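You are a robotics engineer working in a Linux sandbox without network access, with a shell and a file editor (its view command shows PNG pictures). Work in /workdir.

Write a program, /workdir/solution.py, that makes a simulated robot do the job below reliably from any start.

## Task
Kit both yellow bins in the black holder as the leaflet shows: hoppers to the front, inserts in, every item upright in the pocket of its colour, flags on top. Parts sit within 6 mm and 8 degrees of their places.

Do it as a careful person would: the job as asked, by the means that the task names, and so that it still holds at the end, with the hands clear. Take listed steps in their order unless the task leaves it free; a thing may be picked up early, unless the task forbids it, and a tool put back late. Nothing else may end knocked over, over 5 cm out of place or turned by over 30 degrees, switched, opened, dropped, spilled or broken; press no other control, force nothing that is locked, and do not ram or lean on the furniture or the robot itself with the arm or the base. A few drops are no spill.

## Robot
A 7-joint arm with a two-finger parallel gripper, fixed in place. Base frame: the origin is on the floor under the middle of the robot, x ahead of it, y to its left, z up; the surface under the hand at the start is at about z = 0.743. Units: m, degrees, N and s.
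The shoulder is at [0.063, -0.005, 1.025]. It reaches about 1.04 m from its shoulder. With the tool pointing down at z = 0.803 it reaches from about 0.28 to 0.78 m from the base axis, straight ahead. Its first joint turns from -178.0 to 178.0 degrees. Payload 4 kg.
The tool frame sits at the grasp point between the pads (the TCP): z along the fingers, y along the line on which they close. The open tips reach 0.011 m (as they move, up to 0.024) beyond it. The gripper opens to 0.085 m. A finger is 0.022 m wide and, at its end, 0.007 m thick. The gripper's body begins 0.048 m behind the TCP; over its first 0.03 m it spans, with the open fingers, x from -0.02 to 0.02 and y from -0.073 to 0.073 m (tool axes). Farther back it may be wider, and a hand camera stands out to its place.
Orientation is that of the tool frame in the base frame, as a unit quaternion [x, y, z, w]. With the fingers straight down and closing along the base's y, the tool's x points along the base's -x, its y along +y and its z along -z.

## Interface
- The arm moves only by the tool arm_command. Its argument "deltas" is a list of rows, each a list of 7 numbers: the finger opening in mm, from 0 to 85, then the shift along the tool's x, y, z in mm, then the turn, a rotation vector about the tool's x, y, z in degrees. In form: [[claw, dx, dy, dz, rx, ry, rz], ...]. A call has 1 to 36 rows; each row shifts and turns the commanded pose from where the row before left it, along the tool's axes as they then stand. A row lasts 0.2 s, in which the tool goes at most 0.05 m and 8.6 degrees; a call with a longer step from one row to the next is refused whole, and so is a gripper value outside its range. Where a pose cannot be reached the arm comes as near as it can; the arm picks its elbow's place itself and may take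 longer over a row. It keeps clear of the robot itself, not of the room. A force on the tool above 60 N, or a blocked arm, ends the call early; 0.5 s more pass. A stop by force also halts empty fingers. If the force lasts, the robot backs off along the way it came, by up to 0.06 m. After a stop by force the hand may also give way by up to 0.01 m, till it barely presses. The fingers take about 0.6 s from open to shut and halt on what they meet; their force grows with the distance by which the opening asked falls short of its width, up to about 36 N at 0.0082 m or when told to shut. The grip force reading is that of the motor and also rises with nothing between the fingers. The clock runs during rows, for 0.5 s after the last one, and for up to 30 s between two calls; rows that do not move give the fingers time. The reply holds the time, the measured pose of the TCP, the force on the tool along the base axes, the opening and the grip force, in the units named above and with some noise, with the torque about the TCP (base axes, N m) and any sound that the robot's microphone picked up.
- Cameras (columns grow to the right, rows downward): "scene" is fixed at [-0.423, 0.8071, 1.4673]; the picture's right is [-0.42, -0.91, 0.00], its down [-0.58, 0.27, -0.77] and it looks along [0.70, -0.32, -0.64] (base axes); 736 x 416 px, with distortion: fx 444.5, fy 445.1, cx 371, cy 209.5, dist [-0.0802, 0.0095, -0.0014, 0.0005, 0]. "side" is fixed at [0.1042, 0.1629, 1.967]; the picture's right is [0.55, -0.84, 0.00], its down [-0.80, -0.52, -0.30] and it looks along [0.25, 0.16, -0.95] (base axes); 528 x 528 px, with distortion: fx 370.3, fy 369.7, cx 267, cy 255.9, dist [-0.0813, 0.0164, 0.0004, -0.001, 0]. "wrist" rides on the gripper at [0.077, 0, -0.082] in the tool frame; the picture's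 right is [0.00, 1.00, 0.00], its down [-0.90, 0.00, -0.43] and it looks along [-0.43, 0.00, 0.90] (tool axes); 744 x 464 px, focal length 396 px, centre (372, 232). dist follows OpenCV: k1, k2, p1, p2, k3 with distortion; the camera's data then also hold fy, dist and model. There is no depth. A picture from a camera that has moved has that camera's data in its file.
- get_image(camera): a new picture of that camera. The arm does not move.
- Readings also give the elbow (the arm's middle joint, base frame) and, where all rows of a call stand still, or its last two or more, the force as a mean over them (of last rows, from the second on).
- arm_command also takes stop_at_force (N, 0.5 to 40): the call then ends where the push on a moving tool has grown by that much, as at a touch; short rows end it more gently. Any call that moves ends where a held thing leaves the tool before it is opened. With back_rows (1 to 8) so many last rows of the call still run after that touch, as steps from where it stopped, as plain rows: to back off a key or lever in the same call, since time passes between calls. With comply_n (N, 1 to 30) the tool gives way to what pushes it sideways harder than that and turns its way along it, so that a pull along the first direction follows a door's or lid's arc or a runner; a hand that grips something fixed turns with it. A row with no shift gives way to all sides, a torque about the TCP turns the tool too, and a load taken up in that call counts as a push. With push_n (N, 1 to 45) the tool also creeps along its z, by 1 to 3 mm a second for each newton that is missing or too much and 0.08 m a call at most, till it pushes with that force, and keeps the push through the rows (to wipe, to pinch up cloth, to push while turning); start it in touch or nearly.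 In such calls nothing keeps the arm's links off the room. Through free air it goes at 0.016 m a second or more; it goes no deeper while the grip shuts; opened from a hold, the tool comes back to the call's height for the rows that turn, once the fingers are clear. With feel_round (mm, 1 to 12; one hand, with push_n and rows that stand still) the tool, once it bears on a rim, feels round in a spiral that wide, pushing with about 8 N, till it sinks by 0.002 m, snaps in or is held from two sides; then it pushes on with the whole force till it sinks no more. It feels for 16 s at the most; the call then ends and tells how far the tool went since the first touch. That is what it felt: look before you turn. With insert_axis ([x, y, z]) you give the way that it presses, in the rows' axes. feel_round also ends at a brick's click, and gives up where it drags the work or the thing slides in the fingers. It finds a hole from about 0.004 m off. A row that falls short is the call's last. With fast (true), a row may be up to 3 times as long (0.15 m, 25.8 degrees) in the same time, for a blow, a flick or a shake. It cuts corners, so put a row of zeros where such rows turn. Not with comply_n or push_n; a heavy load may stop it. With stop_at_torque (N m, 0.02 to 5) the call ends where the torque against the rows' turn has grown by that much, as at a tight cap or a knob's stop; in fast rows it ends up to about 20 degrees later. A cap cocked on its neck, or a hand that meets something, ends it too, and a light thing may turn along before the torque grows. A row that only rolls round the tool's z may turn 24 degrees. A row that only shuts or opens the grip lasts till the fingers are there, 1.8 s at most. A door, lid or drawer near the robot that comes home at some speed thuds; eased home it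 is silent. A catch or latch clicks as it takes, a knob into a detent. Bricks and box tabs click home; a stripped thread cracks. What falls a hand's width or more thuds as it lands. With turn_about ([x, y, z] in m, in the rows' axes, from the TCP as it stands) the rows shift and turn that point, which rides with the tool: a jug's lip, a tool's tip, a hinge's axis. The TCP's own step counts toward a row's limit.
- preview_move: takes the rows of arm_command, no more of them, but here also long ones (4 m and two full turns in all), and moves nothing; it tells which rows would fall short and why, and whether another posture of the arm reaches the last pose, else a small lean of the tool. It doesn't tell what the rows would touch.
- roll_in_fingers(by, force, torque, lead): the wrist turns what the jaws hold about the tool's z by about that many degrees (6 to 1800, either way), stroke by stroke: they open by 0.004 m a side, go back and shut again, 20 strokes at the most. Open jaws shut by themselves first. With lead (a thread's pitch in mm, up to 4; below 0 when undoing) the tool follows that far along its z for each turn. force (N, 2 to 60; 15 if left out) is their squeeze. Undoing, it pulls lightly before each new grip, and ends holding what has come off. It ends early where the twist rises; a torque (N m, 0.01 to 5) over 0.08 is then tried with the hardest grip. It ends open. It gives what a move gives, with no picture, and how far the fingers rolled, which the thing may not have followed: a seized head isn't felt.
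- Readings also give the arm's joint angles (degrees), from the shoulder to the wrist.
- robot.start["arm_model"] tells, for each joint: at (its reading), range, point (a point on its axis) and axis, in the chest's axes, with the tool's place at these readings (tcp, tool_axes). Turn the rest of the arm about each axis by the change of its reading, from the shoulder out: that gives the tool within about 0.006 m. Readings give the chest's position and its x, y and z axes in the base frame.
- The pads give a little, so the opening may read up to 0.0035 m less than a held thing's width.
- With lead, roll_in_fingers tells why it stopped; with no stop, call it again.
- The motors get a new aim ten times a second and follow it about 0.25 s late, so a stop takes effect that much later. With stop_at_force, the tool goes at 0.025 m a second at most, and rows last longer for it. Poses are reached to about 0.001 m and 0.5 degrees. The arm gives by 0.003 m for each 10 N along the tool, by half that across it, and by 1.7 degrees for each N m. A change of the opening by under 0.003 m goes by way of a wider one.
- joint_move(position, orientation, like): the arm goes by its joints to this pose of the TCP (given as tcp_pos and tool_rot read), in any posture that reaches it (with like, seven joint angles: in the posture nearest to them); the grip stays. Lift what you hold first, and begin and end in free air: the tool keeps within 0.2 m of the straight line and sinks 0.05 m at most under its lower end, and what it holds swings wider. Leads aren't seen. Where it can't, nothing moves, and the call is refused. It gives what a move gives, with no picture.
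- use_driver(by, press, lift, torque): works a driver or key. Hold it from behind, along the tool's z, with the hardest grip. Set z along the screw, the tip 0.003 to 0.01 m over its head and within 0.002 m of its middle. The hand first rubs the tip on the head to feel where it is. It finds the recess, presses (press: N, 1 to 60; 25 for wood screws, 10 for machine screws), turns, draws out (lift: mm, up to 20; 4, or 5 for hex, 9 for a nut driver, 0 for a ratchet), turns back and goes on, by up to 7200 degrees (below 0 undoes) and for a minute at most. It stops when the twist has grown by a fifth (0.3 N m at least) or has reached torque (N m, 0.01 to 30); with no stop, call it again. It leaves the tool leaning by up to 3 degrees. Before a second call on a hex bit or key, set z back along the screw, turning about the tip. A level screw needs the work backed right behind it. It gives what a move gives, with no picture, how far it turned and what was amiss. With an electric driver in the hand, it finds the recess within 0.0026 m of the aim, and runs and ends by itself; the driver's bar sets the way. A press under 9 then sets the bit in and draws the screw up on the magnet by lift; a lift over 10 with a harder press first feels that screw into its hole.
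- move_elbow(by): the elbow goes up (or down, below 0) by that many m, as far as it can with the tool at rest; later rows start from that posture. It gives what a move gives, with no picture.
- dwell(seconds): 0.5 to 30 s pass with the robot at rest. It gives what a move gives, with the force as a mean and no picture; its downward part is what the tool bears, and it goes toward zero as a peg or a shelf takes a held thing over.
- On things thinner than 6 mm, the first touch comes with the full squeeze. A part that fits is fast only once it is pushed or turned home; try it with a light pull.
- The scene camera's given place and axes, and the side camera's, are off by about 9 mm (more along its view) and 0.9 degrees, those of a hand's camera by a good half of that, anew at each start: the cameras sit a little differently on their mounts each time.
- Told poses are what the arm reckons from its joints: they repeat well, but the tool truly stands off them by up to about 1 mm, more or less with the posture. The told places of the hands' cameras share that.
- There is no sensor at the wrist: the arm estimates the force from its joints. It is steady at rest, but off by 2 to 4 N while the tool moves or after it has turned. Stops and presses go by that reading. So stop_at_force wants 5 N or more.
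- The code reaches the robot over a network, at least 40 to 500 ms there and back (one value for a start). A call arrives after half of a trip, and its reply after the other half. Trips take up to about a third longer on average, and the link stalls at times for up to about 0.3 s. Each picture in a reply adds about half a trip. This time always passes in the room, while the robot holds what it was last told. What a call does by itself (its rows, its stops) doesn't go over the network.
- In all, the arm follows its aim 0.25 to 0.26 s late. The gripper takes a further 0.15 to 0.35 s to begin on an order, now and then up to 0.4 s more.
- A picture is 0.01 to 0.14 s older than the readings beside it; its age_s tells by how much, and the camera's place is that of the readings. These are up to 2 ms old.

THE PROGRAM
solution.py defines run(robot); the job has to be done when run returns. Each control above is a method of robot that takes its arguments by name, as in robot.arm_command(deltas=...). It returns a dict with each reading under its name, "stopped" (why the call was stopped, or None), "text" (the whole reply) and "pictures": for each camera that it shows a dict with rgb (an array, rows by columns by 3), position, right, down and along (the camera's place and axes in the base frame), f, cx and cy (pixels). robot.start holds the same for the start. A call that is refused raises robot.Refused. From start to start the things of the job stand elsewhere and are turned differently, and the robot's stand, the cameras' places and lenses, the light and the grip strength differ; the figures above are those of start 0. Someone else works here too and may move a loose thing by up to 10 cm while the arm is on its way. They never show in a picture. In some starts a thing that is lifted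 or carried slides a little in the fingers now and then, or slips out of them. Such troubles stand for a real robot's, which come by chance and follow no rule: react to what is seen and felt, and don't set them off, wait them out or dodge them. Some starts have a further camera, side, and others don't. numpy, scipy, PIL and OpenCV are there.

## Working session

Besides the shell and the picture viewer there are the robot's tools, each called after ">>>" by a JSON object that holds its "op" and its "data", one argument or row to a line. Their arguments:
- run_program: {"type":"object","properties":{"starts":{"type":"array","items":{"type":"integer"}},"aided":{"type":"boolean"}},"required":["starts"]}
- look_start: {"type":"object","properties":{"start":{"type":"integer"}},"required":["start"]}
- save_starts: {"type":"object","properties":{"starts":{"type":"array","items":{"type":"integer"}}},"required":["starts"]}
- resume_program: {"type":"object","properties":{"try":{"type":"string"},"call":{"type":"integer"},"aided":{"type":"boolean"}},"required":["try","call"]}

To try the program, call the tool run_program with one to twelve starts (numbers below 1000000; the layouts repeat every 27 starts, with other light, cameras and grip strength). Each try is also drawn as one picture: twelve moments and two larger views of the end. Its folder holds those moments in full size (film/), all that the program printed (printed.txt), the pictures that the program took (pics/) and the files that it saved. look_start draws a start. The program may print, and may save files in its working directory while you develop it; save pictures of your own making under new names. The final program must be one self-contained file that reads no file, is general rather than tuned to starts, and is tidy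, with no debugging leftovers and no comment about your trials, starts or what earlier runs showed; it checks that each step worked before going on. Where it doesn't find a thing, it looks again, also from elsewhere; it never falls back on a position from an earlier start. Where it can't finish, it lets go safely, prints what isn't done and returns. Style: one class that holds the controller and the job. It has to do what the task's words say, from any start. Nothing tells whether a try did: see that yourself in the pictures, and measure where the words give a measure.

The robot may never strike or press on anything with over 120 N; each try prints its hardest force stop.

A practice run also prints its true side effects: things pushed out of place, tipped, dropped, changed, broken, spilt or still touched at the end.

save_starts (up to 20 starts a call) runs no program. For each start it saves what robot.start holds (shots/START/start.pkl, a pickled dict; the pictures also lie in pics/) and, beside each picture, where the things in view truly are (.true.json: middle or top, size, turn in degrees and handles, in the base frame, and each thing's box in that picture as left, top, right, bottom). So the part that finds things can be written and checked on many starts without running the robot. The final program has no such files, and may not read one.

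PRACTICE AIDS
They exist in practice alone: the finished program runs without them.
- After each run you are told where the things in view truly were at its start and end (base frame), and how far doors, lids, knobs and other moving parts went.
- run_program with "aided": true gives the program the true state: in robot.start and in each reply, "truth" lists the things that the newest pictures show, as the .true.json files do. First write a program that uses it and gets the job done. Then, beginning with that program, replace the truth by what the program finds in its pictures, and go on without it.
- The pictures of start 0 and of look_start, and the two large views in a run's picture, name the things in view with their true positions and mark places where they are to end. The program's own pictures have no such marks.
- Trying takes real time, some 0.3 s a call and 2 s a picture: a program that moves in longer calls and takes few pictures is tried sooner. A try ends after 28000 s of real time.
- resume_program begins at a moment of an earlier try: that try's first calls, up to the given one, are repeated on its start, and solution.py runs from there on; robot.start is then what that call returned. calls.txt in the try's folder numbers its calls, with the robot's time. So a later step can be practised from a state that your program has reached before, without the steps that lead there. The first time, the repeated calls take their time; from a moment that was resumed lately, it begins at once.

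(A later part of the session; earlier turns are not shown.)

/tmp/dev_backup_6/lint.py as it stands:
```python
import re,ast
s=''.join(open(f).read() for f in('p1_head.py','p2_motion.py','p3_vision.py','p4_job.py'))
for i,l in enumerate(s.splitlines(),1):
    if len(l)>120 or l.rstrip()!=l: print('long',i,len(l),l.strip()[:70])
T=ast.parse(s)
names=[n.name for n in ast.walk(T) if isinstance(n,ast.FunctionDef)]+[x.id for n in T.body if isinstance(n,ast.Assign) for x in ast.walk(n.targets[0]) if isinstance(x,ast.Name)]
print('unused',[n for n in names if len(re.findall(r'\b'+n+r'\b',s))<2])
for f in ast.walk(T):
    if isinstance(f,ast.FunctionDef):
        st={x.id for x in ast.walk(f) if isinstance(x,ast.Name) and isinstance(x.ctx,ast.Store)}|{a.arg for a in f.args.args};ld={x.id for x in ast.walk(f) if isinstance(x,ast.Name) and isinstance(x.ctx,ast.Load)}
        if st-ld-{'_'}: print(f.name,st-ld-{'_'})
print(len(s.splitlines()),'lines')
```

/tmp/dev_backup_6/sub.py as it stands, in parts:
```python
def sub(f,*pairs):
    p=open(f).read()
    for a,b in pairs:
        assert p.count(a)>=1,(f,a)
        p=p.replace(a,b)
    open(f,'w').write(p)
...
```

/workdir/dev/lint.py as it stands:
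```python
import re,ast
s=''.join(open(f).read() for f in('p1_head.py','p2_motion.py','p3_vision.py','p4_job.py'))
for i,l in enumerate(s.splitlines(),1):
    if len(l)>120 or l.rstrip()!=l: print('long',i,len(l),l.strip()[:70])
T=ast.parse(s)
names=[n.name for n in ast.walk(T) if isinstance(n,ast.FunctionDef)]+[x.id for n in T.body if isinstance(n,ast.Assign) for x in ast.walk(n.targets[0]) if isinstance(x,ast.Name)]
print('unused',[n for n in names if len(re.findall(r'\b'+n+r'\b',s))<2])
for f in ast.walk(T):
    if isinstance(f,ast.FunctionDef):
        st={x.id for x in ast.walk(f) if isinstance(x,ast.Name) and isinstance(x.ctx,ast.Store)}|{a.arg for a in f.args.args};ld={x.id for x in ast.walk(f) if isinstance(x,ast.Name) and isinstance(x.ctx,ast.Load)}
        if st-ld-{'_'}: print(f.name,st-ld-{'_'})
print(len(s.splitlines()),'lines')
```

```bash
cd /workdir/dev && cat p3_vision.py
```

```text
    # ---------------------------------------------------------------- pictures

    def picture(self):
        """A new view: the wrist camera's picture, white-balanced, with the camera's told pose and the hand."""
        data = self.robot.get_image(camera="wrist")["pictures"]["wrist"]
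        lens = np.array([[data["f"], 0, data["cx"]], [0, data.get("fy", data["f"]), data["cy"]], [0, 0, 1]])
        rgb = np.asarray(data["rgb"], np.float32)
        if self.grey is None:
            self.grey = self.bench_grey(rgb)
        told = shift(*np.multiply(data["position"], 1000))
        told[:3, :3] = Rotation.from_matrix(np.transpose([data["right"], data["down"], data["along"]])).as_matrix()
        return SimpleNamespace(told=told, lens=lens, rgb=cv2.GaussianBlur(rgb / self.grey, (0, 0), .6), maps={},
                               hand=self.hand(told @ inv(self.mount), self.opening))

    @staticmethod
    def bench_grey(rgb):
        """The colour of the bench: the commonest of the nearly neutral tones that aren't dark."""
        pixels = cv2.blur(rgb, (5, 5))[::4, ::4].reshape(-1, 3)
        bright = pixels.max(1)
        pixels = pixels[(bright > .45 * np.percentile(bright, 85)) & (np.ptp(pixels, axis=1) < .24 * bright)]
        if len(pixels) < 50:
            return np.full(3, 140, np.float32)
        level = np.log(pixels.mean(1))
        steps = np.linspace(level.min(), level.max(), 40)
        counts = np.abs(level[:, None] - steps) < .13
        return np.median(pixels[counts[:, counts.sum(0).argmax()]], axis=0)

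    @staticmethod
    def likeness(view, colour):
        """For each pixel, from 0 to 255, how much it looks like this colour."""
        if colour not in view.maps:
            hue, saturation, value = cv2.split(cv2.cvtColor(view.rgb, cv2.COLOR_RGB2HSV))
            if colour == "black":
                like = ramp(value, .9, .5) * ramp(saturation * value, .2, .1)
            elif colour == "pale black":
                like = ramp(value, 1.25, 1) * ramp(saturation, .32, .18)
            elif colour == "white":
                like = ramp(value, .4, .65) * ramp(saturation, .32, .18)
            elif colour == "bright":
                like = ramp(value, 1.05, 1.25) * ramp(saturation, .32, .18)
            elif colour == "glint":
                usual = cv2.medianBlur(np.clip(100 * value, 0, 255).astype(np.uint8), 31) / 100
                like = ramp(cv2.blur(np.abs(value - usual) / (usual + .1), (3, 3)), .05, .25) * ramp(saturation, .6, .3)
            elif colour == "steel":
                like = .7 + .3 * ramp(saturation, .5, .25)
            else:
                centre, tolerance, low, high = COLOURS[colour.split()[-1]]
                if colour.startswith("pale"):
                    centre, tolerance, low = centre - 4, tolerance + 14, .16
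                like = (ramp(np.abs(wrap(hue - centre)), 1.3 * tolerance, .7 * tolerance) * ramp(value, .08, .2)
                        * ramp(saturation, .5 * low, low) * ramp(saturation, high + .12, high))
            view.maps[colour] = (255 * like).round().astype(np.uint8)
        return view.maps[colour]

    def eye(self, view):
        return view.told @ self.correction

    @staticmethod
    def pixels(view, points):
        """Where points, given in the camera's frame, show in the picture."""
        scaled = points @ view.lens.T
        return scaled[:, :2] / np.maximum(scaled[:, 2:], 1)

    @staticmethod
    def cast(starts, rays, things):
        """For each ray the depth, the thing's number (or -1) and the colour of what it meets first."""
        depth, owner, colour = np.full(len(rays), np.inf), np.full(len(rays), -1), np.full(len(rays), "", "U12")
        for number, thing in enumerate(things):
            origin = np.broadcast_to(apply(inv(thing.pose), starts), rays.shape)
            way = rays @ thing.pose[:3, :3]
            unit = way / norm(way, axis=1, keepdims=True)
            for part in thing.solids:
                to_centre = part.centre - origin
                near = np.flatnonzero((to_centre ** 2).sum(1) - (to_centre * unit).sum(1) ** 2 < part.radius ** 2)
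                if not len(near):
                    continue
                slope = way[near] @ part.planes[:, :3].T + 1e-12
                cross = -(origin[near] @ part.planes[:, :3].T + part.planes[:, 3]) / slope
                enter = np.where(slope < 0, cross, -np.inf).max(1)
                hit = (enter > 0) & (enter < np.where(slope > 0, cross, np.inf).min(1)) & (enter < depth[near])
                depth[near[hit]], owner[near[hit]], colour[near[hit]] = enter[hit], number, part.colour
        return depth, owner, colour

    def outline(self, thing, view):
        """Points on those outlines of a thing that should show, their normals in the picture and colours."""
        eye = self.eye(view)
        to_eye = inv(eye) @ thing.pose
        points, normals, colours = [np.zeros((0, 3))], [np.zeros((0, 2))], []
        for part in thing.solids[:2] if thing.kind == "hand" else thing.solids:
            seen = apply(to_eye, part.points)
            if seen[:, 2].min() < 20:
                continue
            corners = self.pixels(view, seen)
            ring = cv2.convexHull(corners.astype(np.float32), returnPoints=False)[:, 0]
            sides = corners[np.roll(ring, -1)] - corners[ring]
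            lengths = norm(sides, axis=1) + 1e-9
            stops = np.arange(1, lengths.sum(), max(3.5, lengths.sum() / 130))
            side = np.searchsorted(lengths.cumsum(), stops)
            rest = ((lengths.cumsum()[side] - stops) / lengths[side])[:, None]
            points.append(rest * part.points[ring[side]] + (1 - rest) * part.points[np.roll(ring, -1)[side]])
            normals.append(sides[side, ::-1] * (1, -1) / lengths[side, None])
            colours += [part.colour] * len(side)
        points, normals, colours = np.vstack(points), np.vstack(normals), np.array(colours, "U12")
        seen = apply(to_eye, points)
        at = self.pixels(view, seen)
        shown = ((at > 5) & (at < np.array(view.rgb.shape[1::-1]) - 6)).all(1)
        points, normals, colours, seen, at = (values[shown] for values in (points, normals, colours, seen, at))
        beside = np.vstack([at + step * normals for step in (-1, 1.2, 4)])
        rays = np.c_[beside, np.ones(len(beside))] @ (eye[:3, :3] @ inv(view.lens)).T
        scene = [thing] + self.known(thing) + ([] if thing.kind == "hand" else [view.hand])
        depth, owner, colour = (values.reshape(3, -1) for values in self.cast(eye[:3, 3], rays, scene))
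        shown = (owner[0] == 0) & (colour[0] == colours)
        creases = (colours == "inner yellow") & (thing is self.held)
        shown &= ((colour[1:] != colours) & (depth[1:] > np.where(creases, .8, .97) * seen[:, 2])).all(0)
        return points[shown], normals[shown], colours[shown], at[shown]

    def edges(self, thing, view, reach):
        """Seeks the thing's outline in the picture, up to `reach` pixels from where it should be."""
        points, normals, colours, at = self.outline(thing, view)
        match = SimpleNamespace(points=points, normals=normals, view=view, target=np.zeros(0), miss=np.zeros(0),
                                weight=np.zeros(0))
        if not len(points):
            return match
        steps = np.arange(-reach - 3, reach + 3.1, .5)
        grid = (at[:, None] + steps[:, None] * normals[:, None]).astype(np.float32)
        tones = cv2.remap(view.rgb, grid, None, cv2.INTER_CUBIC, borderMode=cv2.BORDER_REPLICATE)
        like = np.zeros(tones.shape[:2], np.float32)
        for colour in set(colours):
            own = colours == colour
            for shade, share in ((colour, 1), ("pale " + colour, .55))[:1 + (colour in COLOURS)]:
                found = cv2.remap(self.likeness(view, shade), grid[own], None, cv2.INTER_LINEAR,
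                                  borderMode=cv2.BORDER_REPLICATE)
                like[own] = np.maximum(like[own], share / 255 * found)
        slope = norm(tones[:, 6:-4] - tones[:, 4:-6], axis=2)
        before, contrast, after = slope[:, :-2], slope[:, 1:-1], slope[:, 2:]
        inside, outside = (like[:, :-12] + like[:, 3:-9]) / 2, (like[:, 12:] + like[:, 9:-3]) / 2
        if thing is self.held and thing.colour != "black":
            inside = .5 + inside / 2
        distinct = np.array([{"white": .3, "steel": .3, "inner yellow": .3, "black": .62}.get(c, .8) for c in colours])
        weight = inside * (1 - distinct[:, None] * outside) * ramp(contrast, .02, .07)
        weight *= (contrast >= before) & (contrast > after)
        score = weight * np.sqrt(contrast) * np.exp(-.7 * (steps[6:-6] / reach) ** 2)
        best = np.arange(len(at)), score.argmax(1)
        peak = (after[best] - before[best]) / np.maximum(2 * contrast[best] - after[best] - before[best], 1e-6)
        match.miss = steps[6:-6][best[1]] + np.clip(peak, -1, 1) / 4
        match.target = (at * normals).sum(1) + match.miss
        match.weight = weight[best]
        return match

    def agreement(self, thing, views):
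        """The share of the thing's outline that the pictures bear out, and the count of its points."""
        good = []
        for view in views:
            slack = np.clip(view.lens[0, 0] / norm(middle(thing) - view.told[:3, 3]), 1.5, 2.5)
            match = self.edges(thing, view, 3)
            good += list((match.weight > .25) & (np.abs(match.miss) < slack))
        return sum(good) / (len(good) + (20 if len(views) > 1 else 5)), len(good)

    def misfit(self, match, pose, correction=np.eye(4)):
        seen = apply(inv(self.eye(match.view) @ correction) @ pose, match.points)
        return (self.pixels(match.view, seen) * match.normals).sum(1) - match.target

    @staticmethod
    def solve(errors, weights, start, spread, scale):
        """Robust least squares on `errors(x)`, with x held near zero by its expected `spread`."""
        x = np.array(start, float)
        base = errors(x)
        slopes = np.transpose([(errors(x + step) - base) / .01 for step in .01 * np.eye(len(x))])
        prior = 1 / np.square(spread)
        for _ in range(6):
            error = base + slopes @ (x - start)
            weighted = slopes.T * weights / (1 + (error / scale) ** 2) ** 2 / scale ** 2
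            x -= np.linalg.solve(weighted @ slopes + np.diag(prior), weighted @ error + prior * x)
        return x

    def fit(self, thing, views, spread=RESTING, pivot=None, reaches=(10, 6, 3, 2)):
        """Moves a thing's model, in the axes of `pivot`, onto its outlines. Returns the agreement."""
        pivot = shift(*middle(thing)) if pivot is None else pivot
        relative = inv(pivot) @ thing.pose
        step, spread = np.zeros(7), np.r_[spread, .7]
        for reach in reaches:
            matches = [self.edges(thing, view, reach) for view in views]

            def errors(x):
                pose, halo = pivot @ to_pose(x[:6]) @ relative, x[6]
                return np.concatenate([self.misfit(match, pose) for match in matches]) + halo

            step = self.solve(errors, np.concatenate([match.weight for match in matches]) / 4, step, spread, .6 * reach)
            thing.pose = pivot @ to_pose(step[:6]) @ relative
        return self.agreement(thing, views)[0]

    def calibrate(self, things, views, reaches):
        """Fits the wrist camera's mount, the bench's height and the places of things on it, all together."""
        def moved(thing, x, number):
            dx, dy, yaw = x[7 + 3 * number:10 + 3 * number]
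            return thing.pose @ shift(dx, dy, x[6]) @ turn(z=yaw)

        for reach in reaches:
            matches = [(n, self.edges(thing, view, reach)) for n, thing in enumerate(things) for view in views]
            fingers = [self.edges(view.hand, view, 2 * reach) for view in views if reach < 8]

            def errors(x):
                poses, mount = [moved(thing, x, n) for n, thing in enumerate(things)], to_pose(x[:6])
                return np.concatenate([self.misfit(match, poses[n], mount) for n, match in matches]
                                      + [self.misfit(match, match.view.hand.pose, mount) / 2 for match in fingers])

            weights = np.concatenate([match.weight for _, match in matches] + [match.weight for match in fingers])
            spread = np.r_[5, 5, 5, .5, .5, .5, 3, np.full(3 * len(things), 20)]
            step = self.solve(errors, weights / 4, np.zeros(len(spread)), spread, .6 * reach)
            self.correction = self.correction @ to_pose(step[:6])
            self.table += step[6]
            for number, thing in enumerate(things):
                thing.pose = moved(thing, step, number)

    # ---------------------------------------------------------------- finding things

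    def probes(self, thing, rest):
        """Points with colours and weights that tell a resting thing from above: on it, and just beside it."""
        wire = apply(rest, thing.wire)
        low, high = wire.min(0) - 13, wire.max(0) + 13
        pitch = max(1.5, (high - low)[:2].max() / 110)
        grid = np.array(list(product(np.arange(low[0], high[0], pitch), np.arange(low[1], high[1], pitch), [high[2]])))
        body = SimpleNamespace(pose=rest, solids=thing.solids)
        depth, owner, colours = self.cast(grid, np.tile([0., 0, -1], (len(grid), 1)), [body])
        on = owner == 0
        top = grid[on] - np.outer(depth[on], (0, 0, 1))
        colours = np.array([{"white": "bright", "steel": "glint"}.get(colour, colour) for colour in colours[on]])
        distance, nearest = cKDTree(top[:, :2]).query(grid[:, :2])
        random = np.random.default_rng(0)
        beside = random.choice(np.flatnonzero((distance > 5) & (distance < 12)), 30)
        probes = [(np.r_[grid[i, :2], top[nearest[i], 2]], colours[nearest[i]], -.7 / 30) for i in beside]
        if thing.kind == "cartridge":
            collar = np.flatnonzero((colours != "black") & (apply(inv(rest), top)[:, 2] > 90))
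            probes += [(top[i], "black", -.4 / 12) for i in random.choice(collar, 12)]
        painted = np.ones(len(top), bool)
        for ring in thing.solids[2:] if thing.kind == "insert" else ():
            walls = ring.planes[np.abs(ring.planes[:, 2]) < .5]
            painted &= (apply(inv(rest), top) @ walls[:, :3].T + walls[:, 3]).max(1) > -4
        present = sorted(set(colours))
        for colour in present:
            chosen = random.choice(np.flatnonzero(painted & (colours == colour)), 10 + 40 // len(present))
            probes += [(top[i], colour, 1 / len(chosen) / len(present)) for i in chosen]
        if thing.kind in ("can", "cartridge", "bottle", "carton") and thing.colour != "white":
            probes += [(top[i] * (.7, .7, 0) + (0, 0, share * wire[:, 2].max()), thing.colour, 1 / 24)
                       for share in (.1, .35, .6) for i in random.choice(len(top), 8)]
        return probes

    def plan_view(self, views, colour, plane, size):
        """The mean likeness to a colour over a grid, whose cell (u, v) lies at `plane` @ (u, v, 0, 1)."""
        total, count = np.zeros(size[::-1], np.float32), np.zeros(size[::-1], np.float32)
        for view in views:
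            to_eye = inv(self.eye(view))
            if "free" not in view.maps:
                free = np.ones(view.rgb.shape[:2], np.float32)
                for part in view.hand.solids[:8]:
                    paint(free, self.pixels(view, apply(to_eye @ view.hand.pose, part.points)), 0)
                view.maps["free"] = cv2.erode(free, np.ones((9, 9)))
            warp = view.lens @ (to_eye @ plane)[:3, [0, 1, 3]]
            free, like = (cv2.warpPerspective(image, warp, size, flags=cv2.INTER_LINEAR | cv2.WARP_INVERSE_MAP)
                          for image in (view.maps["free"], self.likeness(view, colour)))
            total += free * like
            count += free
        return total / 255 / np.maximum(count, min(len(views), 1.5))

    def candidates(self, thing, views, centre, extent, rest, taken):
        """Yields likely places for a thing that rests like `rest`, near the frame `centre` and not on those `taken`."""
        cell = 3
        probes = self.probes(thing, rest)
        radius = max(norm(point[:2]) for point, _, _ in probes)
        border = int(radius / cell) + 2
        width, height = (int(2 * half / cell) for half in extent)
        corner = centre @ shift(-extent[0], -extent[1])
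        maps = {}
        for point, colour, _ in probes:
            level = round(point[2] / 5)
            if (colour, level) not in maps:
                plane = corner @ shift(-border * cell, -border * cell, 5 * level) @ np.diag([cell, cell, 1, 1])
                maps[colour, level] = self.plan_view(views, colour, plane, (width + 2 * border, height + 2 * border))
        upright = lean(rest) < 1
        period = 180 if upright and thing.kind in ("carton", "flag", "flag rack", "anchor rack", "holder") else 360
        yaws = [0] if upright and thing.kind in RADIUS else np.arange(0, period, np.clip(400 // radius, 3, 10))
        best, best_yaw = np.full((height, width), -1, np.float32), np.zeros((height, width))
        for yaw in yaws:
            score = np.zeros_like(best)
            cells = (apply(turn(z=yaw), [point for point, _, _ in probes])[:, :2] / cell).round().astype(int) + border
            for (u, v), (point, colour, weight) in zip(cells, probes):
                cv2.scaleAdd(maps[colour, round(point[2] / 5)][v:v + height, u:u + width], weight, score, score)
            best_yaw[score > best] = yaw
            np.maximum(best, score, out=best)
        if self.holder.pose is not None:
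            x, y = np.subtract(BENCH_HALF, 0 if upright else 25)
            bench = apply(inv(corner) @ self.holder.pose @ shift(*BENCH_MIDDLE), list(product((-x, x), (-y, y), [0])))
            best *= paint(np.zeros_like(best), bench / cell, 1)
        for other in taken:
            paint(best, apply(inv(corner) @ other.pose, other.wire) / cell, -1)
        for u, v in peaks(best, max(.1, .5 * best.max()), 7):
            yield corner @ shift(u * cell, v * cell) @ turn(z=best_yaw[v, u])

    def margin(self, thing):
        """How far a thing's middle is from the bench's edge."""
        return (BENCH_HALF - np.abs(apply(inv(self.holder.pose), middle(thing))[:2] - BENCH_MIDDLE)).min()

    def stable(self, thing):
        """Whether a thing can be where its model is: over the bench, borne by something and sunk into nothing."""
        height = apply(thing.pose, thing.wire)[:, 2].min() - self.table
        gaps = [(self.distance(thing, [other]), other) for other in self.known(thing, self.leaflet)]
        holed = ("holder", "insert", thing.kind + " rack") if lean(thing.pose) < 30 else ()
        sunk = any(gap < -4 and other.kind not in holed for gap, other in gaps)
        borne = min(height, *(gap for gap, _ in gaps)) < 5 and self.margin(thing) > lean(thing.pose) / 6
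        return borne and not sunk and height > -3

    def find(self, thing, views, centre, extent, postures=(np.eye(4),), least=.45, spread=RESTING):
        """Searches the views for a thing and takes a pose that agrees better than `least`. Returns the agreement."""
        best, best_pose = least, thing.pose
        twins = {"bin": [shift(y=-23) @ turn(z=180)], "carton": [turn(z=90)]}.get(thing.kind, [])
        reaches = (16, 12, 8, 5, 3, 2) if thing.bulky or spread is LOOSE else (9, 6, 4, 3, 2)
        taken = [other for other in self.known(thing, self.racks.get(thing.kind))
                 if spread is RESTING or other.name == thing.name]
        for rest in postures:
            turns = [np.eye(4)] + (twins if lean(rest) < 45 else [turn(z=180)])
            for pose in islice(self.candidates(thing, views, centre, extent, rest, taken), 8 - 2 * len(turns)):
                for twin in turns:
                    thing.pose = pose @ twin @ rest
                    score = self.fit(thing, views, spread, reaches=reaches)
                    if score > best and (thing.last is None or self.stable(thing)):
                        best, best_pose = score, thing.pose
                if best > (SURE if thing.last is None else CERTAIN):
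                    thing.pose = best_pose
                    return best
        thing.pose = best_pose
        return best

    def tell_ends(self, thing, views):
        """Turns the model of a can or carton end for end if its pale marks show at the other end."""
        def paleness(pose):
            tones = [0]
            for view in views:
                eye, points = self.eye(view), apply(pose, MARKS[thing.kind])
                depth = self.cast(eye[:3, 3], points - eye[:3, 3], self.known() + [view.hand])[0]
                at = self.pixels(view, apply(inv(eye), points[depth > .998])).round().astype(int)
                tones += [view.rgb[v, u].min() for u, v in at if 0 <= v < len(view.rgb) and 0 <= u < len(view.rgb[0])]
            return np.mean(tones)

        thing.pose = max((thing.pose, thing.pose @ shift(z=thing.high[2]) @ turn(y=180)), key=paleness)
```

```bash
cd /workdir/dev && cat t55.py; echo ------; cat t48.py; echo -----; cat build.sh; ls /workdir | head -50; ls /workdir/tries 2>/dev/null | tail -30
```

```text
from common import *
c=int([l for l in open('../runs/041_start126/log.txt') if 'aim black' in l][0].split()[0][1:]);k,v,s=at('041_start126',c);t=k.held;F=[];f=k.fit
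for n in (297,299,302,304,308,310):
    s['file']=f'../runs/040_start126/pics/{n}_wrist.png';k.__dict__.pop('picture',0);v=view_of(k,s);k.picture=lambda:v;R=[]
    def fit(t,*a,**kw):
        r=f(t,*a,**kw);R.append((float(round(r,2)),to_step(k.grip@inv(v.hand.pose)@t.pose).round()[[0,2,4]].tolist()));return r
    k.fit=fit;g=k.aim(t,SimpleNamespace(final=False),k.grip);print(n,to_step(k.grip@inv(g)).round()[[0,2,4]],k.agreement(t,[v])[1],R[:1],sorted(R)[::-1][:3])
    if n<300:
      for p in (t.pose,v.hand.pose@inv(k.grip)):
        t.pose=p;im=draw(k,v,[t],2)[430:,480:1000];F.append(f'/tmp/c{len(F)}.png');cv2.imwrite(F[-1],im)
os.system('python3 mont.py 4 0.7 n '+' '.join(F))
------
# replays the aims of one thing
from common import *
import re
R=[]
for run in sys.argv[2:]:
    L=open(f'../runs/{run}/log.txt').readlines();S={s['call']:s for s in states(run)};k=Kitter(Fake(0))
    for l in L:
        if ' aim '+sys.argv[1] in l:
            c=int(l.split()[0][1:]);s=S[c];restore(k,s);k.__dict__.pop('picture',0);v=view_of(k,s);k.picture=lambda:v;t=k.held
            g=k.aim(t,SimpleNamespace(final=False),k.grip);m=to_step(k.grip@inv(g));a=k.agreement(t,[v])[0];R.append(a)
            if np.abs(m).max()>3.5 or a<.55: print(run[1:3]+'/'+run[9:],c,round(a,2),m.round()[[0,2,4]],(true_err(k,t,s['truth']) or '')[:3])
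print(len(R),np.mean(R).round(3))
-----
#!/bin/bash
cd /workdir/dev
if [ -n "$1" ]; then cat p1_head.py p2_motion.py p3_vision.py p4_job.py devlib.py "$1" > ../solution.py; else cat p1_head.py p2_motion.py p3_vision.py p4_job.py > ../solution.py; fi
python3 -m py_compile ../solution.py
__pycache__
dev
pics
runs
shots
solution.py
start0
```

```bash
cd /workdir/dev && cp -r /workdir/dev /tmp/dev_backup_8 2>/dev/null; ls ../runs | tail -45 | tr '\n' ' '; echo; cat common.py | head -70; sed -i 's/^    if n<300:/    if 0:/; s/^os.system.*//' t55.py; python3 t55.py
```

```text
033_start94 033_start95 033_start96 033_start97 033_start98 033_start99 034_start94 035_start98 036_start100 036_start101 036_start102 036_start103 036_start104 036_start105 036_start106 036_start107 037_start108 037_start109 037_start110 037_start111 037_start112 037_start113 037_start114 037_start115 038_start116 038_start117 038_start118 038_start119 038_start120 038_start121 038_start122 038_start123 039_start104 040_start124 040_start125 040_start126 040_start127 040_start128 040_start129 040_start130 040_start131 041_start124 041_start126 042_start121 042_start124 
import sys,pickle,time,os
exec(''.join(open(f).read() for f in('p1_head.py','p2_motion.py','p3_vision.py','p4_job.py','devlib.py') if os.path.exists(f)))
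exec(os.environ.get("OV",""))
from mont import mont
np.set_printoptions(suppress=True,linewidth=200)
class Fake:
    def __init__(s,n): s.start=pickle.load(open(f'../shots/{n}/start.pkl','rb'))
    def get_image(s,camera): return {'pictures':{camera:s.next}}
def set_truth(k,tr):
    for t,d in zip(ORDER(k),tr):
        t.pose=shift(d['centre'][0]*1000,d['centre'][1]*1000,d['foot_top_z'][0]*1000)@turn(z=d['yaw'])
        if t.kind=='bin': t.pose=t.pose@turn(z=180)@shift(y=11.5)
    k.flags[1].pose=k.flags[0].pose@shift(-80);k.racks['flag'].pose=k.flags[0].pose@shift(-40,0,-6);k.racks['anchor'].pose=k.items[6].pose@turn(z=1)@shift(30,0,-6)
def load(n):
    r=Fake(n);k=Kitter(r);V=[]
    if n==9:
        D=pickle.load(open('../runs/005_start9/views.pkl','rb'));x=np.load('../runs/005_start9/he.npy');k.correction=to_pose(np.r_[x[:3]*1000,np.degrees(x[3:6])])
        for d in D: d['pic']=d
    else: D=pickle.load(open(f'../runs/006_start{n}/views.pkl','rb'))
    k.grey=k.bench_grey(np.vstack([d['pic']['rgb'] for d in D[:9]]).astype(np.float32))
    for d in D: r.next=d['pic'];V.append(k.picture())
    return r,k,V,D[0]['truth']

import glob,json
def states(run):
    f=open(f'../runs/{run}/states.pkl','rb');S=[]
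    while True:
        try: S.append(pickle.load(f))
        except EOFError: break
    F=sorted(x for x in glob.glob(f'../runs/{run}/pics/*.png') if not os.path.basename(x).startswith('000_'));F.sort(key=lambda x:int(os.path.basename(x).split('_')[0]))
    for s,x in zip(S,F): s['file']=x
    return S
def restore(k,s):
    for t,p in zip(k.things,s['poses']): t.pose=p
    w=lambda x:x.get('wrist') if isinstance(x,dict) else x;k.correction=w(s['correction']);k.table=s['table'];k.grey=w(s['grey'])
    k.bench=s.get('bench')
    for t,d,l in zip(k.things,s.get('done',[]),s.get('lasts',[])): t.done=d;t.last=l
    if 'tool' in s: k.tool=s['tool'];k.opening=k.gap=s['opening'];k.grip=s['grip'];k.held=s['held'] and k.things[s['held']]
def view_of(k,s):
    d=json.load(open(s['file'][:-3]+'json'));d['rgb']=cv2.imread(s['file'])[:,:,::-1];k.robot.next=d;k.opening=s['opening'];k.tool=s['tool'];return k.picture()
def at(run,call):
    k=Kitter(Fake(0));s=[s for s in states(run) if s['call']==call][0];restore(k,s);return k,view_of(k,s),s
def surveyed(run):
    """Kitter after the survey, its views, and the truth."""
    k=Kitter(Fake(int(run.split('start')[1])%27));D=pickle.load(open(f'../runs/{run}/survey.pkl','rb'));restore(k,D)
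    n=int([l for l in open(f'../runs/{run}/log.txt') if 'SURVEY' in l][0].split()[0][1:])
    S=[s for s in states(run) if s['call']<=n];V=[view_of(k,s) for s in S];return k,V,S[0]['truth']
def why(k,t,p,g,gap):
    tool=p@g
    if k.joints(tool) is None: return 'J'
    h=k.hand(tool,gap)
    if apply(tool,h.wire)[:,2].min()<k.table+1.5: return 'table'
    if k.distance(h,[posed(t,p)],1)<1: return 'self'
    for o in k.known(t):
        if k.distance(h,[o])<1: return o.name
    return 'ok' if k.access(t,p,g,gap) else 'up'
297 [-1.  1. -0.] 56 [(0.82, [-1.0, 1.0, -0.0])] [(0.82, [-1.0, 1.0, -0.0]), (0.8, [-1.0, 0.0, -0.0]), (0.67, [-1.0, 3.0, 0.0])]
299 [ 5.  1. -3.] 57 [(0.51, [-1.0, 1.0, 0.0])] [(0.69, [-55.0, -0.0, 27.0]), (0.68, [5.0, 1.0, -3.0]), (0.67, [5.0, 5.0, -2.0])]
302 [ 1.  0. -1.] 57 [(0.65, [-1.0, 1.0, -0.0])] [(0.74, [1.0, 0.0, -1.0]), (0.65, [-1.0, 1.0, -0.0]), (0.64, [1.0, 4.0, -0.0])]
304 [ 2.  1. -2.] 58 [(0.58, [-1.0, 1.0, 0.0])] [(0.7, [2.0, 1.0, -2.0]), (0.69, [-20.0, 8.0, 11.0]), (0.69, [-32.0, 12.0, 17.0])]
308 [-0.  1. -0.] 55 [(0.77, [-0.0, 1.0, -0.0])] [(0.77, [-0.0, 1.0, -0.0]), (0.75, [0.0, 0.0, -1.0]), (0.64, [1.0, 4.0, 0.0])]
310 [ 3.  1. -2.] 57 [(0.44, [-1.0, 1.0, 0.0])] [(0.72, [-68.0, 15.0, 35.0]), (0.71, [-31.0, 12.0, 17.0]), (0.69, [3.0, 1.0, -2.0])]
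```

```bash
cd /workdir/dev && cat sub.py; (python3 t48.py 'black carton' 041_start126 041_start124 036_start10{0,1,2,3,4,5,6,7} 037_start1{08,09,10,11,12,13,14,15} > /tmp/a_before.txt 2>&1); cat /tmp/a_before.txt
python3 - <<'E'
from sub import sub
sub('p3_vision.py',('''        creases = (colours == "inner yellow") & (thing is self.held)
''','''        colour[colour == "pale black"] = "black"
        creases = (colours == "inner yellow") & (thing is self.held)
'''))
E
python3 t55.py; python3 t48.py 'black carton' 041_start126 041_start124 036_start10{0,1,2,3,4,5,6,7} 037_start1{08,09,10,11,12,13,14,15}
```

```text
def sub(f,*pairs):
    p=open(f).read()
    for a,b in pairs:
        assert p.count(a)>=1,(f,a)
        p=p.replace(a,b)
    open(f,'w').write(p)
def between(f,a,b,new):
    p=open(f).read();i=p.index(a);j=p.index(b,i) if b else len(p)
    open(f,'w').write(p[:i]+new+p[j:])
41/126 237 0.82 [ 6. -6. -4.] 
41/126 240 0.78 [ 2. -6. -2.] 
41/126 242 0.69 [ 2. -6. -2.] 
41/126 245 0.91 [ 2. -6. -2.] 
41/126 247 0.8 [ 5. -6. -4.] 
41/126 252 0.91 [ 2. -6. -2.] 
41/126 254 0.69 [ 2. -6. -2.] 
41/126 257 0.91 [ 2. -6. -2.] 
41/126 259 0.78 [ 3. -6. -3.] 
37/114 232 0.29 [ 0. -0.  0.] 
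59 0.873
297 [-1.  0. -0.] 43 [(0.77, [-2.0, 1.0, -0.0])] [(0.79, [-1.0, 0.0, -0.0]), (0.77, [-2.0, 1.0, -0.0]), (0.65, [-2.0, 4.0, 1.0])]
299 [-1.  1.  0.] 38 [(0.7, [-1.0, 1.0, 0.0])] [(0.7, [-1.0, 1.0, 0.0]), (0.7, [-1.0, 1.0, 0.0]), (0.66, [20.0, 3.0, -11.0])]
302 [-1.  0. -0.] 45 [(0.68, [-1.0, 0.0, -0.0])] [(0.7, [-0.0, 0.0, -0.0]), (0.68, [-1.0, 0.0, -0.0]), (0.62, [-35.0, 7.0, 18.0])]
304 [-1.  1.  0.] 39 [(0.75, [-1.0, 1.0, 0.0])] [(0.77, [-1.0, 1.0, 0.0]), (0.75, [-1.0, 1.0, 0.0]), (0.67, [-1.0, 4.0, 1.0])]
308 [-0.  0. -0.] 44 [(0.69, [-1.0, 0.0, -0.0])] [(0.76, [-0.0, 0.0, -0.0]), (0.69, [-1.0, 0.0, -0.0]), (0.62, [-0.0, 4.0, 0.0])]
310 [-1.  1.  0.] 40 [(0.62, [-1.0, 1.0, 0.0])] [(0.68, [20.0, 3.0, -11.0]), (0.62, [-1.0, 1.0, 0.0]), (0.61, [32.0, 6.0, -18.0])]
41/126 237 0.8 [-1. -6. -0.] 
41/126 240 0.88 [ 2. -6. -2.] 
41/126 245 0.87 [ 2. -6. -2.] 
41/126 247 0.77 [-2. -6. -0.] 
41/126 252 0.87 [ 2. -6. -2.] 
41/126 257 0.88 [ 2. -6. -2.] 
41/126 259 0.82 [-2. -6. -0.] 
37/114 232 0.29 [ 0. -0.  0.] 
59 0.879
```

```bash
cd /workdir/dev && ./build.sh && python3 lint.py; cp ../solution.py /tmp/final_v3.py; wc -l ../solution.py; grep -nE "open\(|pickle|truth|imwrite|import os|log\(" ../solution.py; md5sum ../solution.py
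```

```text
unused ['run', '__init__']
1333 lines
1333 ../solution.py
502:        level = np.log(pixels.mean(1))
cede60af898f3deb78bd25798e3e2c76  ../solution.py
```

>>> {"op": "run_program", "data": {
  "starts": [132,133,134,135,136,137,138,139]
}}

```text
start 132: the program ran to its end; ended at 1129 s after 462 calls; force stops 0; side effects: none; picture: runs/043_start132/film.png
truly, at the start (base frame, m): pocket insert middle [0.219, 0.621, 0.802], turned 49.0 degrees; kit bin middle [0.047, 0.765, 0.803], turned 141.0 degrees; chain spray can middle [0.492, 0.52, 0.804], turned -46.0 degrees; grease cartridge middle [0.556, 0.138, 0.806], turned -75.0 degrees; threadlocker bottle middle [0.687, 0.022, 0.801], turned -64.0 degrees; oil bottle middle [0.102, 0.446, 0.801], turned -52.0 degrees; sensor carton middle [0.62, 0.077, 0.799], turned -37.0 degrees; fuse carton middle [0.137, 0.525, 0.799], turned -68.0 degrees; kit flag middle [0.45, 0.657, 0.767], turned -80.0 degrees; pocket insert middle [0.682, 0.171, 0.802], turned 44.0 degrees; kit bin middle [0.789, -0.052, 0.803], turned 135.0 degrees; safety pin carton middle [0.62, -0.034, 0.799], turned 60.0 degrees; shim carton middle [0.068, 0.496, 0.799], turned -107.0 degrees; floor anchor middle [0.502, 0.094, 0.811], turned -60.0 degrees; floor anchor middle [0.533, 0.043, 0.811], turned -57.0 degrees; resin cartridge middle [0.18, 0.443, 0.806], turned -173.0 degrees
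truly, at the end (base frame, m): pocket insert middle [0.353, 0.402, 0.812], turned -45.0 degrees; kit bin middle [0.344, 0.395, 0.809], turned 135.0 degrees; chain spray can middle [0.38, 0.468, 0.818], turned 35.0 degrees; grease cartridge middle [0.42, 0.429, 0.82], turned 52.0 degrees; threadlocker bottle middle [0.327, 0.427, 0.815], turned 67.0 degrees; oil bottle middle [0.38, 0.376, 0.815], turned -2.0 degrees; sensor carton middle [0.287, 0.373, 0.813], turned 135.0 degrees; fuse carton middle [0.327, 0.335, 0.813], turned -45.0 degrees; kit flag middle [0.353, 0.402, 0.88], turned -45.0 degrees; pocket insert middle [0.473, 0.279, 0.812], turned -45.0 degrees; kit bin middle [0.466, 0.272, 0.809], turned 135.0 degrees; safety pin carton middle [0.5, 0.344, 0.813], turned -44.0 degrees; shim carton middle [0.54, 0.304, 0.813], turned 135.0 degrees; floor anchor middle [0.448, 0.304, 0.819], turned -120.0 degrees; floor anchor middle [0.499, 0.252, 0.819], turned -110.0 degrees; resin cartridge middle [0.407, 0.252, 0.82], turned 68.0 degrees
yellow bin: slipped out of the fingers
yellow bin: not where it was
blue can: slipped out of the fingers
Both kits are complete.

start 133: the program ran to its end; ended at 854 s after 390 calls; force stops 0; side effects: none; picture: runs/043_start133/film.png
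truly, at the start (base frame, m): pocket insert middle [0.273, 0.502, 0.802], turned 45.0 degrees; kit bin middle [0.072, 0.661, 0.803], turned -22.0 degrees; chain spray can middle [0.449, 0.487, 0.804], turned 170.0 degrees; grease cartridge middle [0.6, 0.33, 0.806], turned 110.0 degrees; threadlocker bottle middle [0.606, -0.109, 0.801], turned -15.0 degrees; oil bottle middle [0.198, 0.293, 0.801], turned -43.0 degrees; sensor carton middle [0.593, -0.006, 0.799], turned 166.0 degrees; fuse carton middle [0.168, 0.43, 0.799], turned -82.0 degrees; kit flag middle [0.414, 0.594, 0.767], turned -27.0 degrees; pocket insert middle [0.717, 0.076, 0.802], turned 40.0 degrees; kit bin middle [0.884, -0.07, 0.803], turned 140.0 degrees; safety pin carton middle [0.659, -0.144, 0.799], turned 131.0 degrees; shim carton middle [0.113, 0.394, 0.799], turned 142.0 degrees; floor anchor middle [0.508, -0.021, 0.811], turned -39.0 degrees; floor anchor middle [0.555, -0.058, 0.811], turned -36.0 degrees; resin cartridge middle [0.238, 0.34, 0.806], turned -71.0 degrees
truly, at the end (base frame, m): pocket insert middle [0.386, 0.297, 0.812], turned -46.0 degrees; kit bin middle [0.379, 0.288, 0.809], turned 135.0 degrees; chain spray can middle [0.413, 0.363, 0.818], turned -104.0 degrees; grease cartridge middle [0.453, 0.323, 0.82], turned 34.0 degrees; threadlocker bottle middle [0.361, 0.323, 0.815], turned 137.0 degrees; oil bottle middle [0.412, 0.271, 0.815], turned -145.0 degrees; sensor carton middle [0.318, 0.271, 0.813], turned -46.0 degrees; fuse carton middle [0.358, 0.23, 0.813], turned 135.0 degrees; kit flag middle [0.386, 0.297, 0.88], turned -46.0 degrees; pocket insert middle [0.507, 0.175, 0.812], turned -45.0 degrees; kit bin middle [0.501, 0.167, 0.809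], turned 135.0 degrees; safety pin carton middle [0.533, 0.242, 0.813], turned 135.0 degrees; shim carton middle [0.574, 0.201, 0.813], turned -45.0 degrees; floor anchor middle [0.534, 0.148, 0.819], turned -92.0 degrees; floor anchor middle [0.482, 0.201, 0.819], turned -79.0 degrees; resin cartridge middle [0.44, 0.148, 0.82], turned 155.0 degrees
Both kits are complete.

start 134: the program ran to its end; ended at 1003 s after 442 calls; force stops 0; side effects: none; picture: runs/043_start134/film.png
truly, at the start (base frame, m): pocket insert middle [0.203, 0.644, 0.802], turned 45.0 degrees; kit bin middle [0.076, 0.847, 0.803], turned 143.0 degrees; chain spray can middle [0.139, 0.456, 0.804], turned -109.0 degrees; grease cartridge middle [0.567, 0.397, 0.806], turned -28.0 degrees; threadlocker bottle middle [0.561, 0.002, 0.801], turned -50.0 degrees; oil bottle middle [0.129, 0.541, 0.801], turned -39.0 degrees; sensor carton middle [0.61, 0.114, 0.799], turned -68.0 degrees; fuse carton middle [0.165, 0.366, 0.799], turned -125.0 degrees; kit flag middle [0.306, 0.696, 0.767], turned -45.0 degrees; pocket insert middle [0.651, 0.222, 0.802], turned 45.0 degrees; kit bin middle [0.822, 0.037, 0.803], turned 111.0 degrees; safety pin carton middle [0.517, 0.159, 0.799], turned 171.0 degrees; shim carton middle [0.008, 0.574, 0.799], turned 35.0 degrees; floor anchor middle [0.438, 0.129, 0.811], turned -41.0 degrees; floor anchor middle [0.484, 0.091, 0.811], turned -38.0 degrees; resin cartridge middle [0.221, 0.489, 0.806], turned 148.0 degrees
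truly, at the end (base frame, m): pocket insert middle [0.32, 0.439, 0.812], turned -45.0 degrees; kit bin middle [0.311, 0.43, 0.809], turned 135.0 degrees; chain spray can middle [0.348, 0.505, 0.818], turned -64.0 degrees; grease cartridge middle [0.388, 0.466, 0.82], turned 65.0 degrees; threadlocker bottle middle [0.295, 0.465, 0.815], turned 78.0 degrees; oil bottle middle [0.347, 0.412, 0.815], turned 44.0 degrees; sensor carton middle [0.254, 0.411, 0.813], turned 135.0 degrees; fuse carton middle [0.294, 0.373, 0.813], turned -45.0 degrees; kit flag middle [0.32, 0.439, 0.88], turned -45.0 degrees; pocket insert middle [0.441, 0.316, 0.812], turned -46.0 degrees; kit bin middle [0.432, 0.308, 0.809], turned 135.0 degrees; safety pin carton middle [0.47, 0.382, 0.813], turned 135.0 degrees; shim carton middle [0.509, 0.343, 0.813], turned -46.0 degrees; floor anchor middle [0.416, 0.343, 0.819], turned -101.0 degrees; floor anchor middle [0.467, 0.29, 0.819], turned -97.0 degrees; resin cartridge middle [0.375, 0.29, 0.82], turned -28.0 degrees
white insert: not where it was
Both kits are complete.

start 135: the program ran to its end; ended at 1091 s after 486 calls; force stops 0; side effects: none; picture: runs/043_start135/film.png
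truly, at the start (base frame, m): pocket insert middle [0.238, 0.609, 0.802], turned 45.0 degrees; kit bin middle [0.047, 0.734, 0.803], turned -57.0 degrees; chain spray can middle [0.242, 0.449, 0.804], turned 40.0 degrees; grease cartridge middle [0.517, 0.137, 0.806], turned -124.0 degrees; threadlocker bottle middle [0.647, -0.013, 0.801], turned -17.0 degrees; oil bottle middle [0.157, 0.454, 0.801], turned -65.0 degrees; sensor carton middle [0.667, 0.036, 0.799], turned 137.0 degrees; fuse carton middle [0.382, 0.753, 0.799], turned -31.0 degrees; kit flag middle [0.349, 0.646, 0.767], turned -45.0 degrees; pocket insert middle [0.697, 0.172, 0.802], turned 47.0 degrees; kit bin middle [0.873, 0.032, 0.803], turned -55.0 degrees; safety pin carton middle [0.7, -0.122, 0.799], turned -104.0 degrees; shim carton middle [0.204, 0.505, 0.799], turned -48.0 degrees; floor anchor middle [0.486, 0.085, 0.811], turned -48.0 degrees; floor anchor middle [0.527, 0.041, 0.811], turned -45.0 degrees; resin cartridge middle [0.179, 0.366, 0.806], turned -41.0 degrees
truly, at the end (base frame, m): pocket insert middle [0.352, 0.402, 0.812], turned -45.0 degrees; kit bin middle [0.344, 0.394, 0.809], turned 135.0 degrees; chain spray can middle [0.379, 0.467, 0.818], turned 42.0 degrees; grease cartridge middle [0.419, 0.428, 0.82], turned -93.0 degrees; threadlocker bottle middle [0.326, 0.427, 0.815], turned -73.0 degrees; oil bottle middle [0.379, 0.374, 0.815], turned -13.0 degrees; sensor carton middle [0.286, 0.375, 0.813], turned -45.0 degrees; fuse carton middle [0.324, 0.336, 0.813], turned 135.0 degrees; kit flag middle [0.352, 0.401, 0.88], turned -45.0 degrees; pocket insert middle [0.473, 0.28, 0.812], turned -45.0 degrees; kit bin middle [0.465, 0.272, 0.809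], turned 135.0 degrees; safety pin carton middle [0.501, 0.345, 0.813], turned 135.0 degrees; shim carton middle [0.54, 0.306, 0.813], turned 135.0 degrees; floor anchor middle [0.5, 0.253, 0.819], turned -107.0 degrees; floor anchor middle [0.447, 0.306, 0.819], turned -87.0 degrees; resin cartridge middle [0.406, 0.253, 0.82], turned -103.0 degrees
purple bottle: slipped out of the fingers
purple bottle: slipped out of the fingers
steel anchor: slipped out of the fingers
Both kits are complete.

start 136: the program ran to its end; ended at 870 s after 408 calls; force stops 0; side effects: none; picture: runs/043_start136/film.png
truly, at the start (base frame, m): pocket insert middle [0.547, 0.196, 0.802], turned -3.0 degrees; kit bin middle [0.564, 0.456, 0.803], turned 85.0 degrees; chain spray can middle [0.437, 0.118, 0.804], turned -158.0 degrees; grease cartridge middle [0.435, -0.331, 0.806], turned -110.0 degrees; threadlocker bottle middle [0.414, -0.461, 0.801], turned -87.0 degrees; oil bottle middle [0.368, 0.19, 0.801], turned -89.0 degrees; sensor carton middle [0.657, -0.259, 0.799], turned 31.0 degrees; fuse carton middle [0.442, 0.203, 0.799], turned -144.0 degrees; kit flag middle [0.673, 0.169, 0.767], turned -117.0 degrees; pocket insert middle [0.539, -0.428, 0.802], turned -3.0 degrees; kit bin middle [0.489, -0.671, 0.803], turned 98.0 degrees; safety pin carton middle [0.382, -0.516, 0.799], turned -75.0 degrees; shim carton middle [0.361, 0.241, 0.799], turned 143.0 degrees; floor anchor middle [0.373, -0.321, 0.811], turned -99.0 degrees; floor anchor middle [0.365, -0.381, 0.811], turned -96.0 degrees; resin cartridge middle [0.359, 0.137, 0.806], turned 15.0 degrees
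truly, at the end (base frame, m): pocket insert middle [0.483, -0.013, 0.812], turned -90.0 degrees; kit bin middle [0.471, -0.014, 0.809], turned 90.0 degrees; chain spray can middle [0.548, 0.016, 0.818], turned -114.0 degrees; grease cartridge middle [0.549, -0.04, 0.82], turned -163.0 degrees; threadlocker bottle middle [0.482, 0.024, 0.815], turned 84.0 degrees; oil bottle middle [0.483, -0.049, 0.815], turned 124.0 degrees; sensor carton middle [0.416, 0.015, 0.813], turned 90.0 degrees; fuse carton middle [0.417, -0.041, 0.813], turned 90.0 degrees; kit flag middle [0.483, -0.012, 0.88], turned 90.0 degrees; pocket insert middle [0.484, -0.186, 0.812], turned -90.0 degrees; kit bin middle [0.473, -0.187, 0.809], turned 90.0 degrees; safety pin carton middle [0.549, -0.159, 0.813], turned -91.0 degrees; shim carton middle [0.549, -0.215, 0.813], turned 90.0 degrees; floor anchor middle [0.483, -0.223, 0.819], turned -136.0 degrees; floor anchor middle [0.484, -0.149, 0.819], turned -138.0 degrees; resin cartridge middle [0.418, -0.158, 0.82], turned -94.0 degrees
Both kits are complete.

start 137: the program ran to its end; ended at 873 s after 418 calls; force stops 0; side effects: none; picture: runs/043_start137/film.png
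truly, at the start (base frame, m): pocket insert middle [0.309, 0.467, 0.802], turned 45.0 degrees; kit bin middle [0.097, 0.611, 0.803], turned 122.0 degrees; chain spray can middle [0.64, 0.385, 0.804], turned -109.0 degrees; grease cartridge middle [0.577, 0.314, 0.806], turned 100.0 degrees; threadlocker bottle middle [0.663, -0.143, 0.801], turned -60.0 degrees; oil bottle middle [0.197, 0.331, 0.801], turned -44.0 degrees; sensor carton middle [0.629, -0.004, 0.799], turned -48.0 degrees; fuse carton middle [0.301, 0.31, 0.799], turned -170.0 degrees; kit flag middle [0.447, 0.561, 0.767], turned -23.0 degrees; pocket insert middle [0.736, 0.028, 0.802], turned 40.0 degrees; kit bin middle [0.878, -0.171, 0.803], turned 151.0 degrees; safety pin carton middle [0.718, -0.129, 0.799], turned -43.0 degrees; shim carton middle [0.264, 0.377, 0.799], turned 54.0 degrees; floor anchor middle [0.563, -0.038, 0.811], turned -54.0 degrees; floor anchor middle [0.599, -0.085, 0.811], turned -51.0 degrees; resin cartridge middle [0.233, 0.252, 0.806], turned 10.0 degrees
truly, at the end (base frame, m): pocket insert middle [0.423, 0.262, 0.812], turned -45.0 degrees; kit bin middle [0.415, 0.254, 0.809], turned 135.0 degrees; chain spray can middle [0.449, 0.329, 0.818], turned 178.0 degrees; grease cartridge middle [0.489, 0.289, 0.82], turned 6.0 degrees; threadlocker bottle middle [0.396, 0.289, 0.815], turned -105.0 degrees; oil bottle middle [0.449, 0.237, 0.815], turned -154.0 degrees; sensor carton middle [0.355, 0.236, 0.813], turned -46.0 degrees; fuse carton middle [0.396, 0.196, 0.813], turned 135.0 degrees; kit flag middle [0.422, 0.263, 0.88], turned -46.0 degrees; pocket insert middle [0.544, 0.14, 0.812], turned -45.0 degrees; kit bin middle [0.535, 0.132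, 0.809], turned 135.0 degrees; safety pin carton middle [0.571, 0.207, 0.813], turned -45.0 degrees; shim carton middle [0.61, 0.167, 0.813], turned -45.0 degrees; floor anchor middle [0.569, 0.114, 0.819], turned -93.0 degrees; floor anchor middle [0.517, 0.166, 0.819], turned -85.0 degrees; resin cartridge middle [0.477, 0.114, 0.82], turned -48.0 degrees
yellow bin: not where it was
Both kits are complete.

start 138: the program ran to its end; ended at 864 s after 410 calls; force stops 0; side effects: none; picture: runs/043_start138/film.png
truly, at the start (base frame, m): pocket insert middle [0.238, 0.609, 0.802], turned 45.0 degrees; kit bin middle [0.103, 0.789, 0.803], turned 126.0 degrees; chain spray can middle [0.215, 0.49, 0.804], turned 51.0 degrees; grease cartridge middle [0.487, 0.134, 0.806], turned -118.0 degrees; threadlocker bottle middle [0.569, -0.013, 0.801], turned -38.0 degrees; oil bottle middle [0.15, 0.478, 0.801], turned -67.0 degrees; sensor carton middle [0.625, 0.386, 0.799], turned 0.0 degrees; fuse carton middle [0.245, 0.294, 0.799], turned 145.0 degrees; kit flag middle [0.368, 0.69, 0.767], turned -65.0 degrees; pocket insert middle [0.673, 0.163, 0.802], turned 41.0 degrees; kit bin middle [0.865, 0.02, 0.803], turned 136.0 degrees; safety pin carton middle [0.665, -0.025, 0.799], turned -62.0 degrees; shim carton middle [0.056, 0.504, 0.799], turned -6.0 degrees; floor anchor middle [0.563, 0.105, 0.811], turned -38.0 degrees; floor anchor middle [0.611, 0.069, 0.811], turned -35.0 degrees; resin cartridge middle [0.188, 0.421, 0.806], turned 117.0 degrees
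truly, at the end (base frame, m): pocket insert middle [0.352, 0.404, 0.812], turned -44.0 degrees; kit bin middle [0.343, 0.396, 0.809], turned 135.0 degrees; chain spray can middle [0.378, 0.471, 0.818], turned 111.0 degrees; grease cartridge middle [0.419, 0.432, 0.82], turned 60.0 degrees; threadlocker bottle middle [0.326, 0.43, 0.815], turned 95.0 degrees; oil bottle middle [0.379, 0.379, 0.815], turned 14.0 degrees; sensor carton middle [0.287, 0.377, 0.813], turned 135.0 degrees; fuse carton middle [0.326, 0.338, 0.813], turned 136.0 degrees; kit flag middle [0.353, 0.404, 0.88], turned -44.0 degrees; pocket insert middle [0.475, 0.283, 0.812], turned -45.0 degrees; kit bin middle [0.466, 0.274, 0.809], turned 135.0 degrees; safety pin carton middle [0.504, 0.35, 0.813], turned -46.0 degrees; shim carton middle [0.543, 0.309, 0.813], turned 135.0 degrees; floor anchor middle [0.45, 0.31, 0.819], turned -92.0 degrees; floor anchor middle [0.501, 0.257, 0.819], turned -94.0 degrees; resin cartridge middle [0.409, 0.257, 0.82], turned -35.0 degrees
Both kits are complete.

start 139: the program ran to its end; ended at 969 s after 427 calls; force stops 0; side effects: none; picture: runs/043_start139/film.png
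truly, at the start (base frame, m): pocket insert middle [0.167, 0.609, 0.802], turned 45.0 degrees; kit bin middle [-0.016, 0.736, 0.803], turned 127.0 degrees; chain spray can middle [0.149, 0.468, 0.804], turned 165.0 degrees; grease cartridge middle [0.615, 0.37, 0.806], turned -68.0 degrees; threadlocker bottle middle [0.494, 0.01, 0.801], turned -51.0 degrees; oil bottle middle [0.018, 0.495, 0.801], turned -36.0 degrees; sensor carton middle [0.504, 0.112, 0.799], turned -30.0 degrees; fuse carton middle [0.39, 0.497, 0.799], turned -39.0 degrees; kit flag middle [0.297, 0.688, 0.767], turned -45.0 degrees; pocket insert middle [0.634, 0.156, 0.802], turned 52.0 degrees; kit bin middle [0.755, -0.037, 0.803], turned 147.0 degrees; safety pin carton middle [0.616, 0.028, 0.799], turned -60.0 degrees; shim carton middle [0.088, 0.535, 0.799], turned -18.0 degrees; floor anchor middle [0.411, 0.104, 0.811], turned -55.0 degrees; floor anchor middle [0.447, 0.056, 0.811], turned -52.0 degrees; resin cartridge middle [0.112, 0.354, 0.806], turned -118.0 degrees
truly, at the end (base frame, m): pocket insert middle [0.283, 0.405, 0.812], turned -44.0 degrees; kit bin middle [0.274, 0.396, 0.809], turned 136.0 degrees; chain spray can middle [0.31, 0.472, 0.818], turned -126.0 degrees; grease cartridge middle [0.35, 0.434, 0.82], turned 21.0 degrees; threadlocker bottle middle [0.257, 0.431, 0.815], turned 91.0 degrees; oil bottle middle [0.31, 0.379, 0.815], turned 0.0 degrees; sensor carton middle [0.217, 0.379, 0.813], turned 135.0 degrees; fuse carton middle [0.257, 0.34, 0.813], turned -44.0 degrees; kit flag middle [0.283, 0.406, 0.88], turned -44.0 degrees; pocket insert middle [0.404, 0.283, 0.812], turned -45.0 degrees; kit bin middle [0.395, 0.274, 0.809], turned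 135.0 degrees; safety pin carton middle [0.432, 0.351, 0.813], turned -45.0 degrees; shim carton middle [0.471, 0.311, 0.813], turned 135.0 degrees; floor anchor middle [0.378, 0.31, 0.819], turned -117.0 degrees; floor anchor middle [0.431, 0.257, 0.819], turned -101.0 degrees; resin cartridge middle [0.338, 0.257, 0.82], turned 76.0 degrees
Both kits are complete.
```

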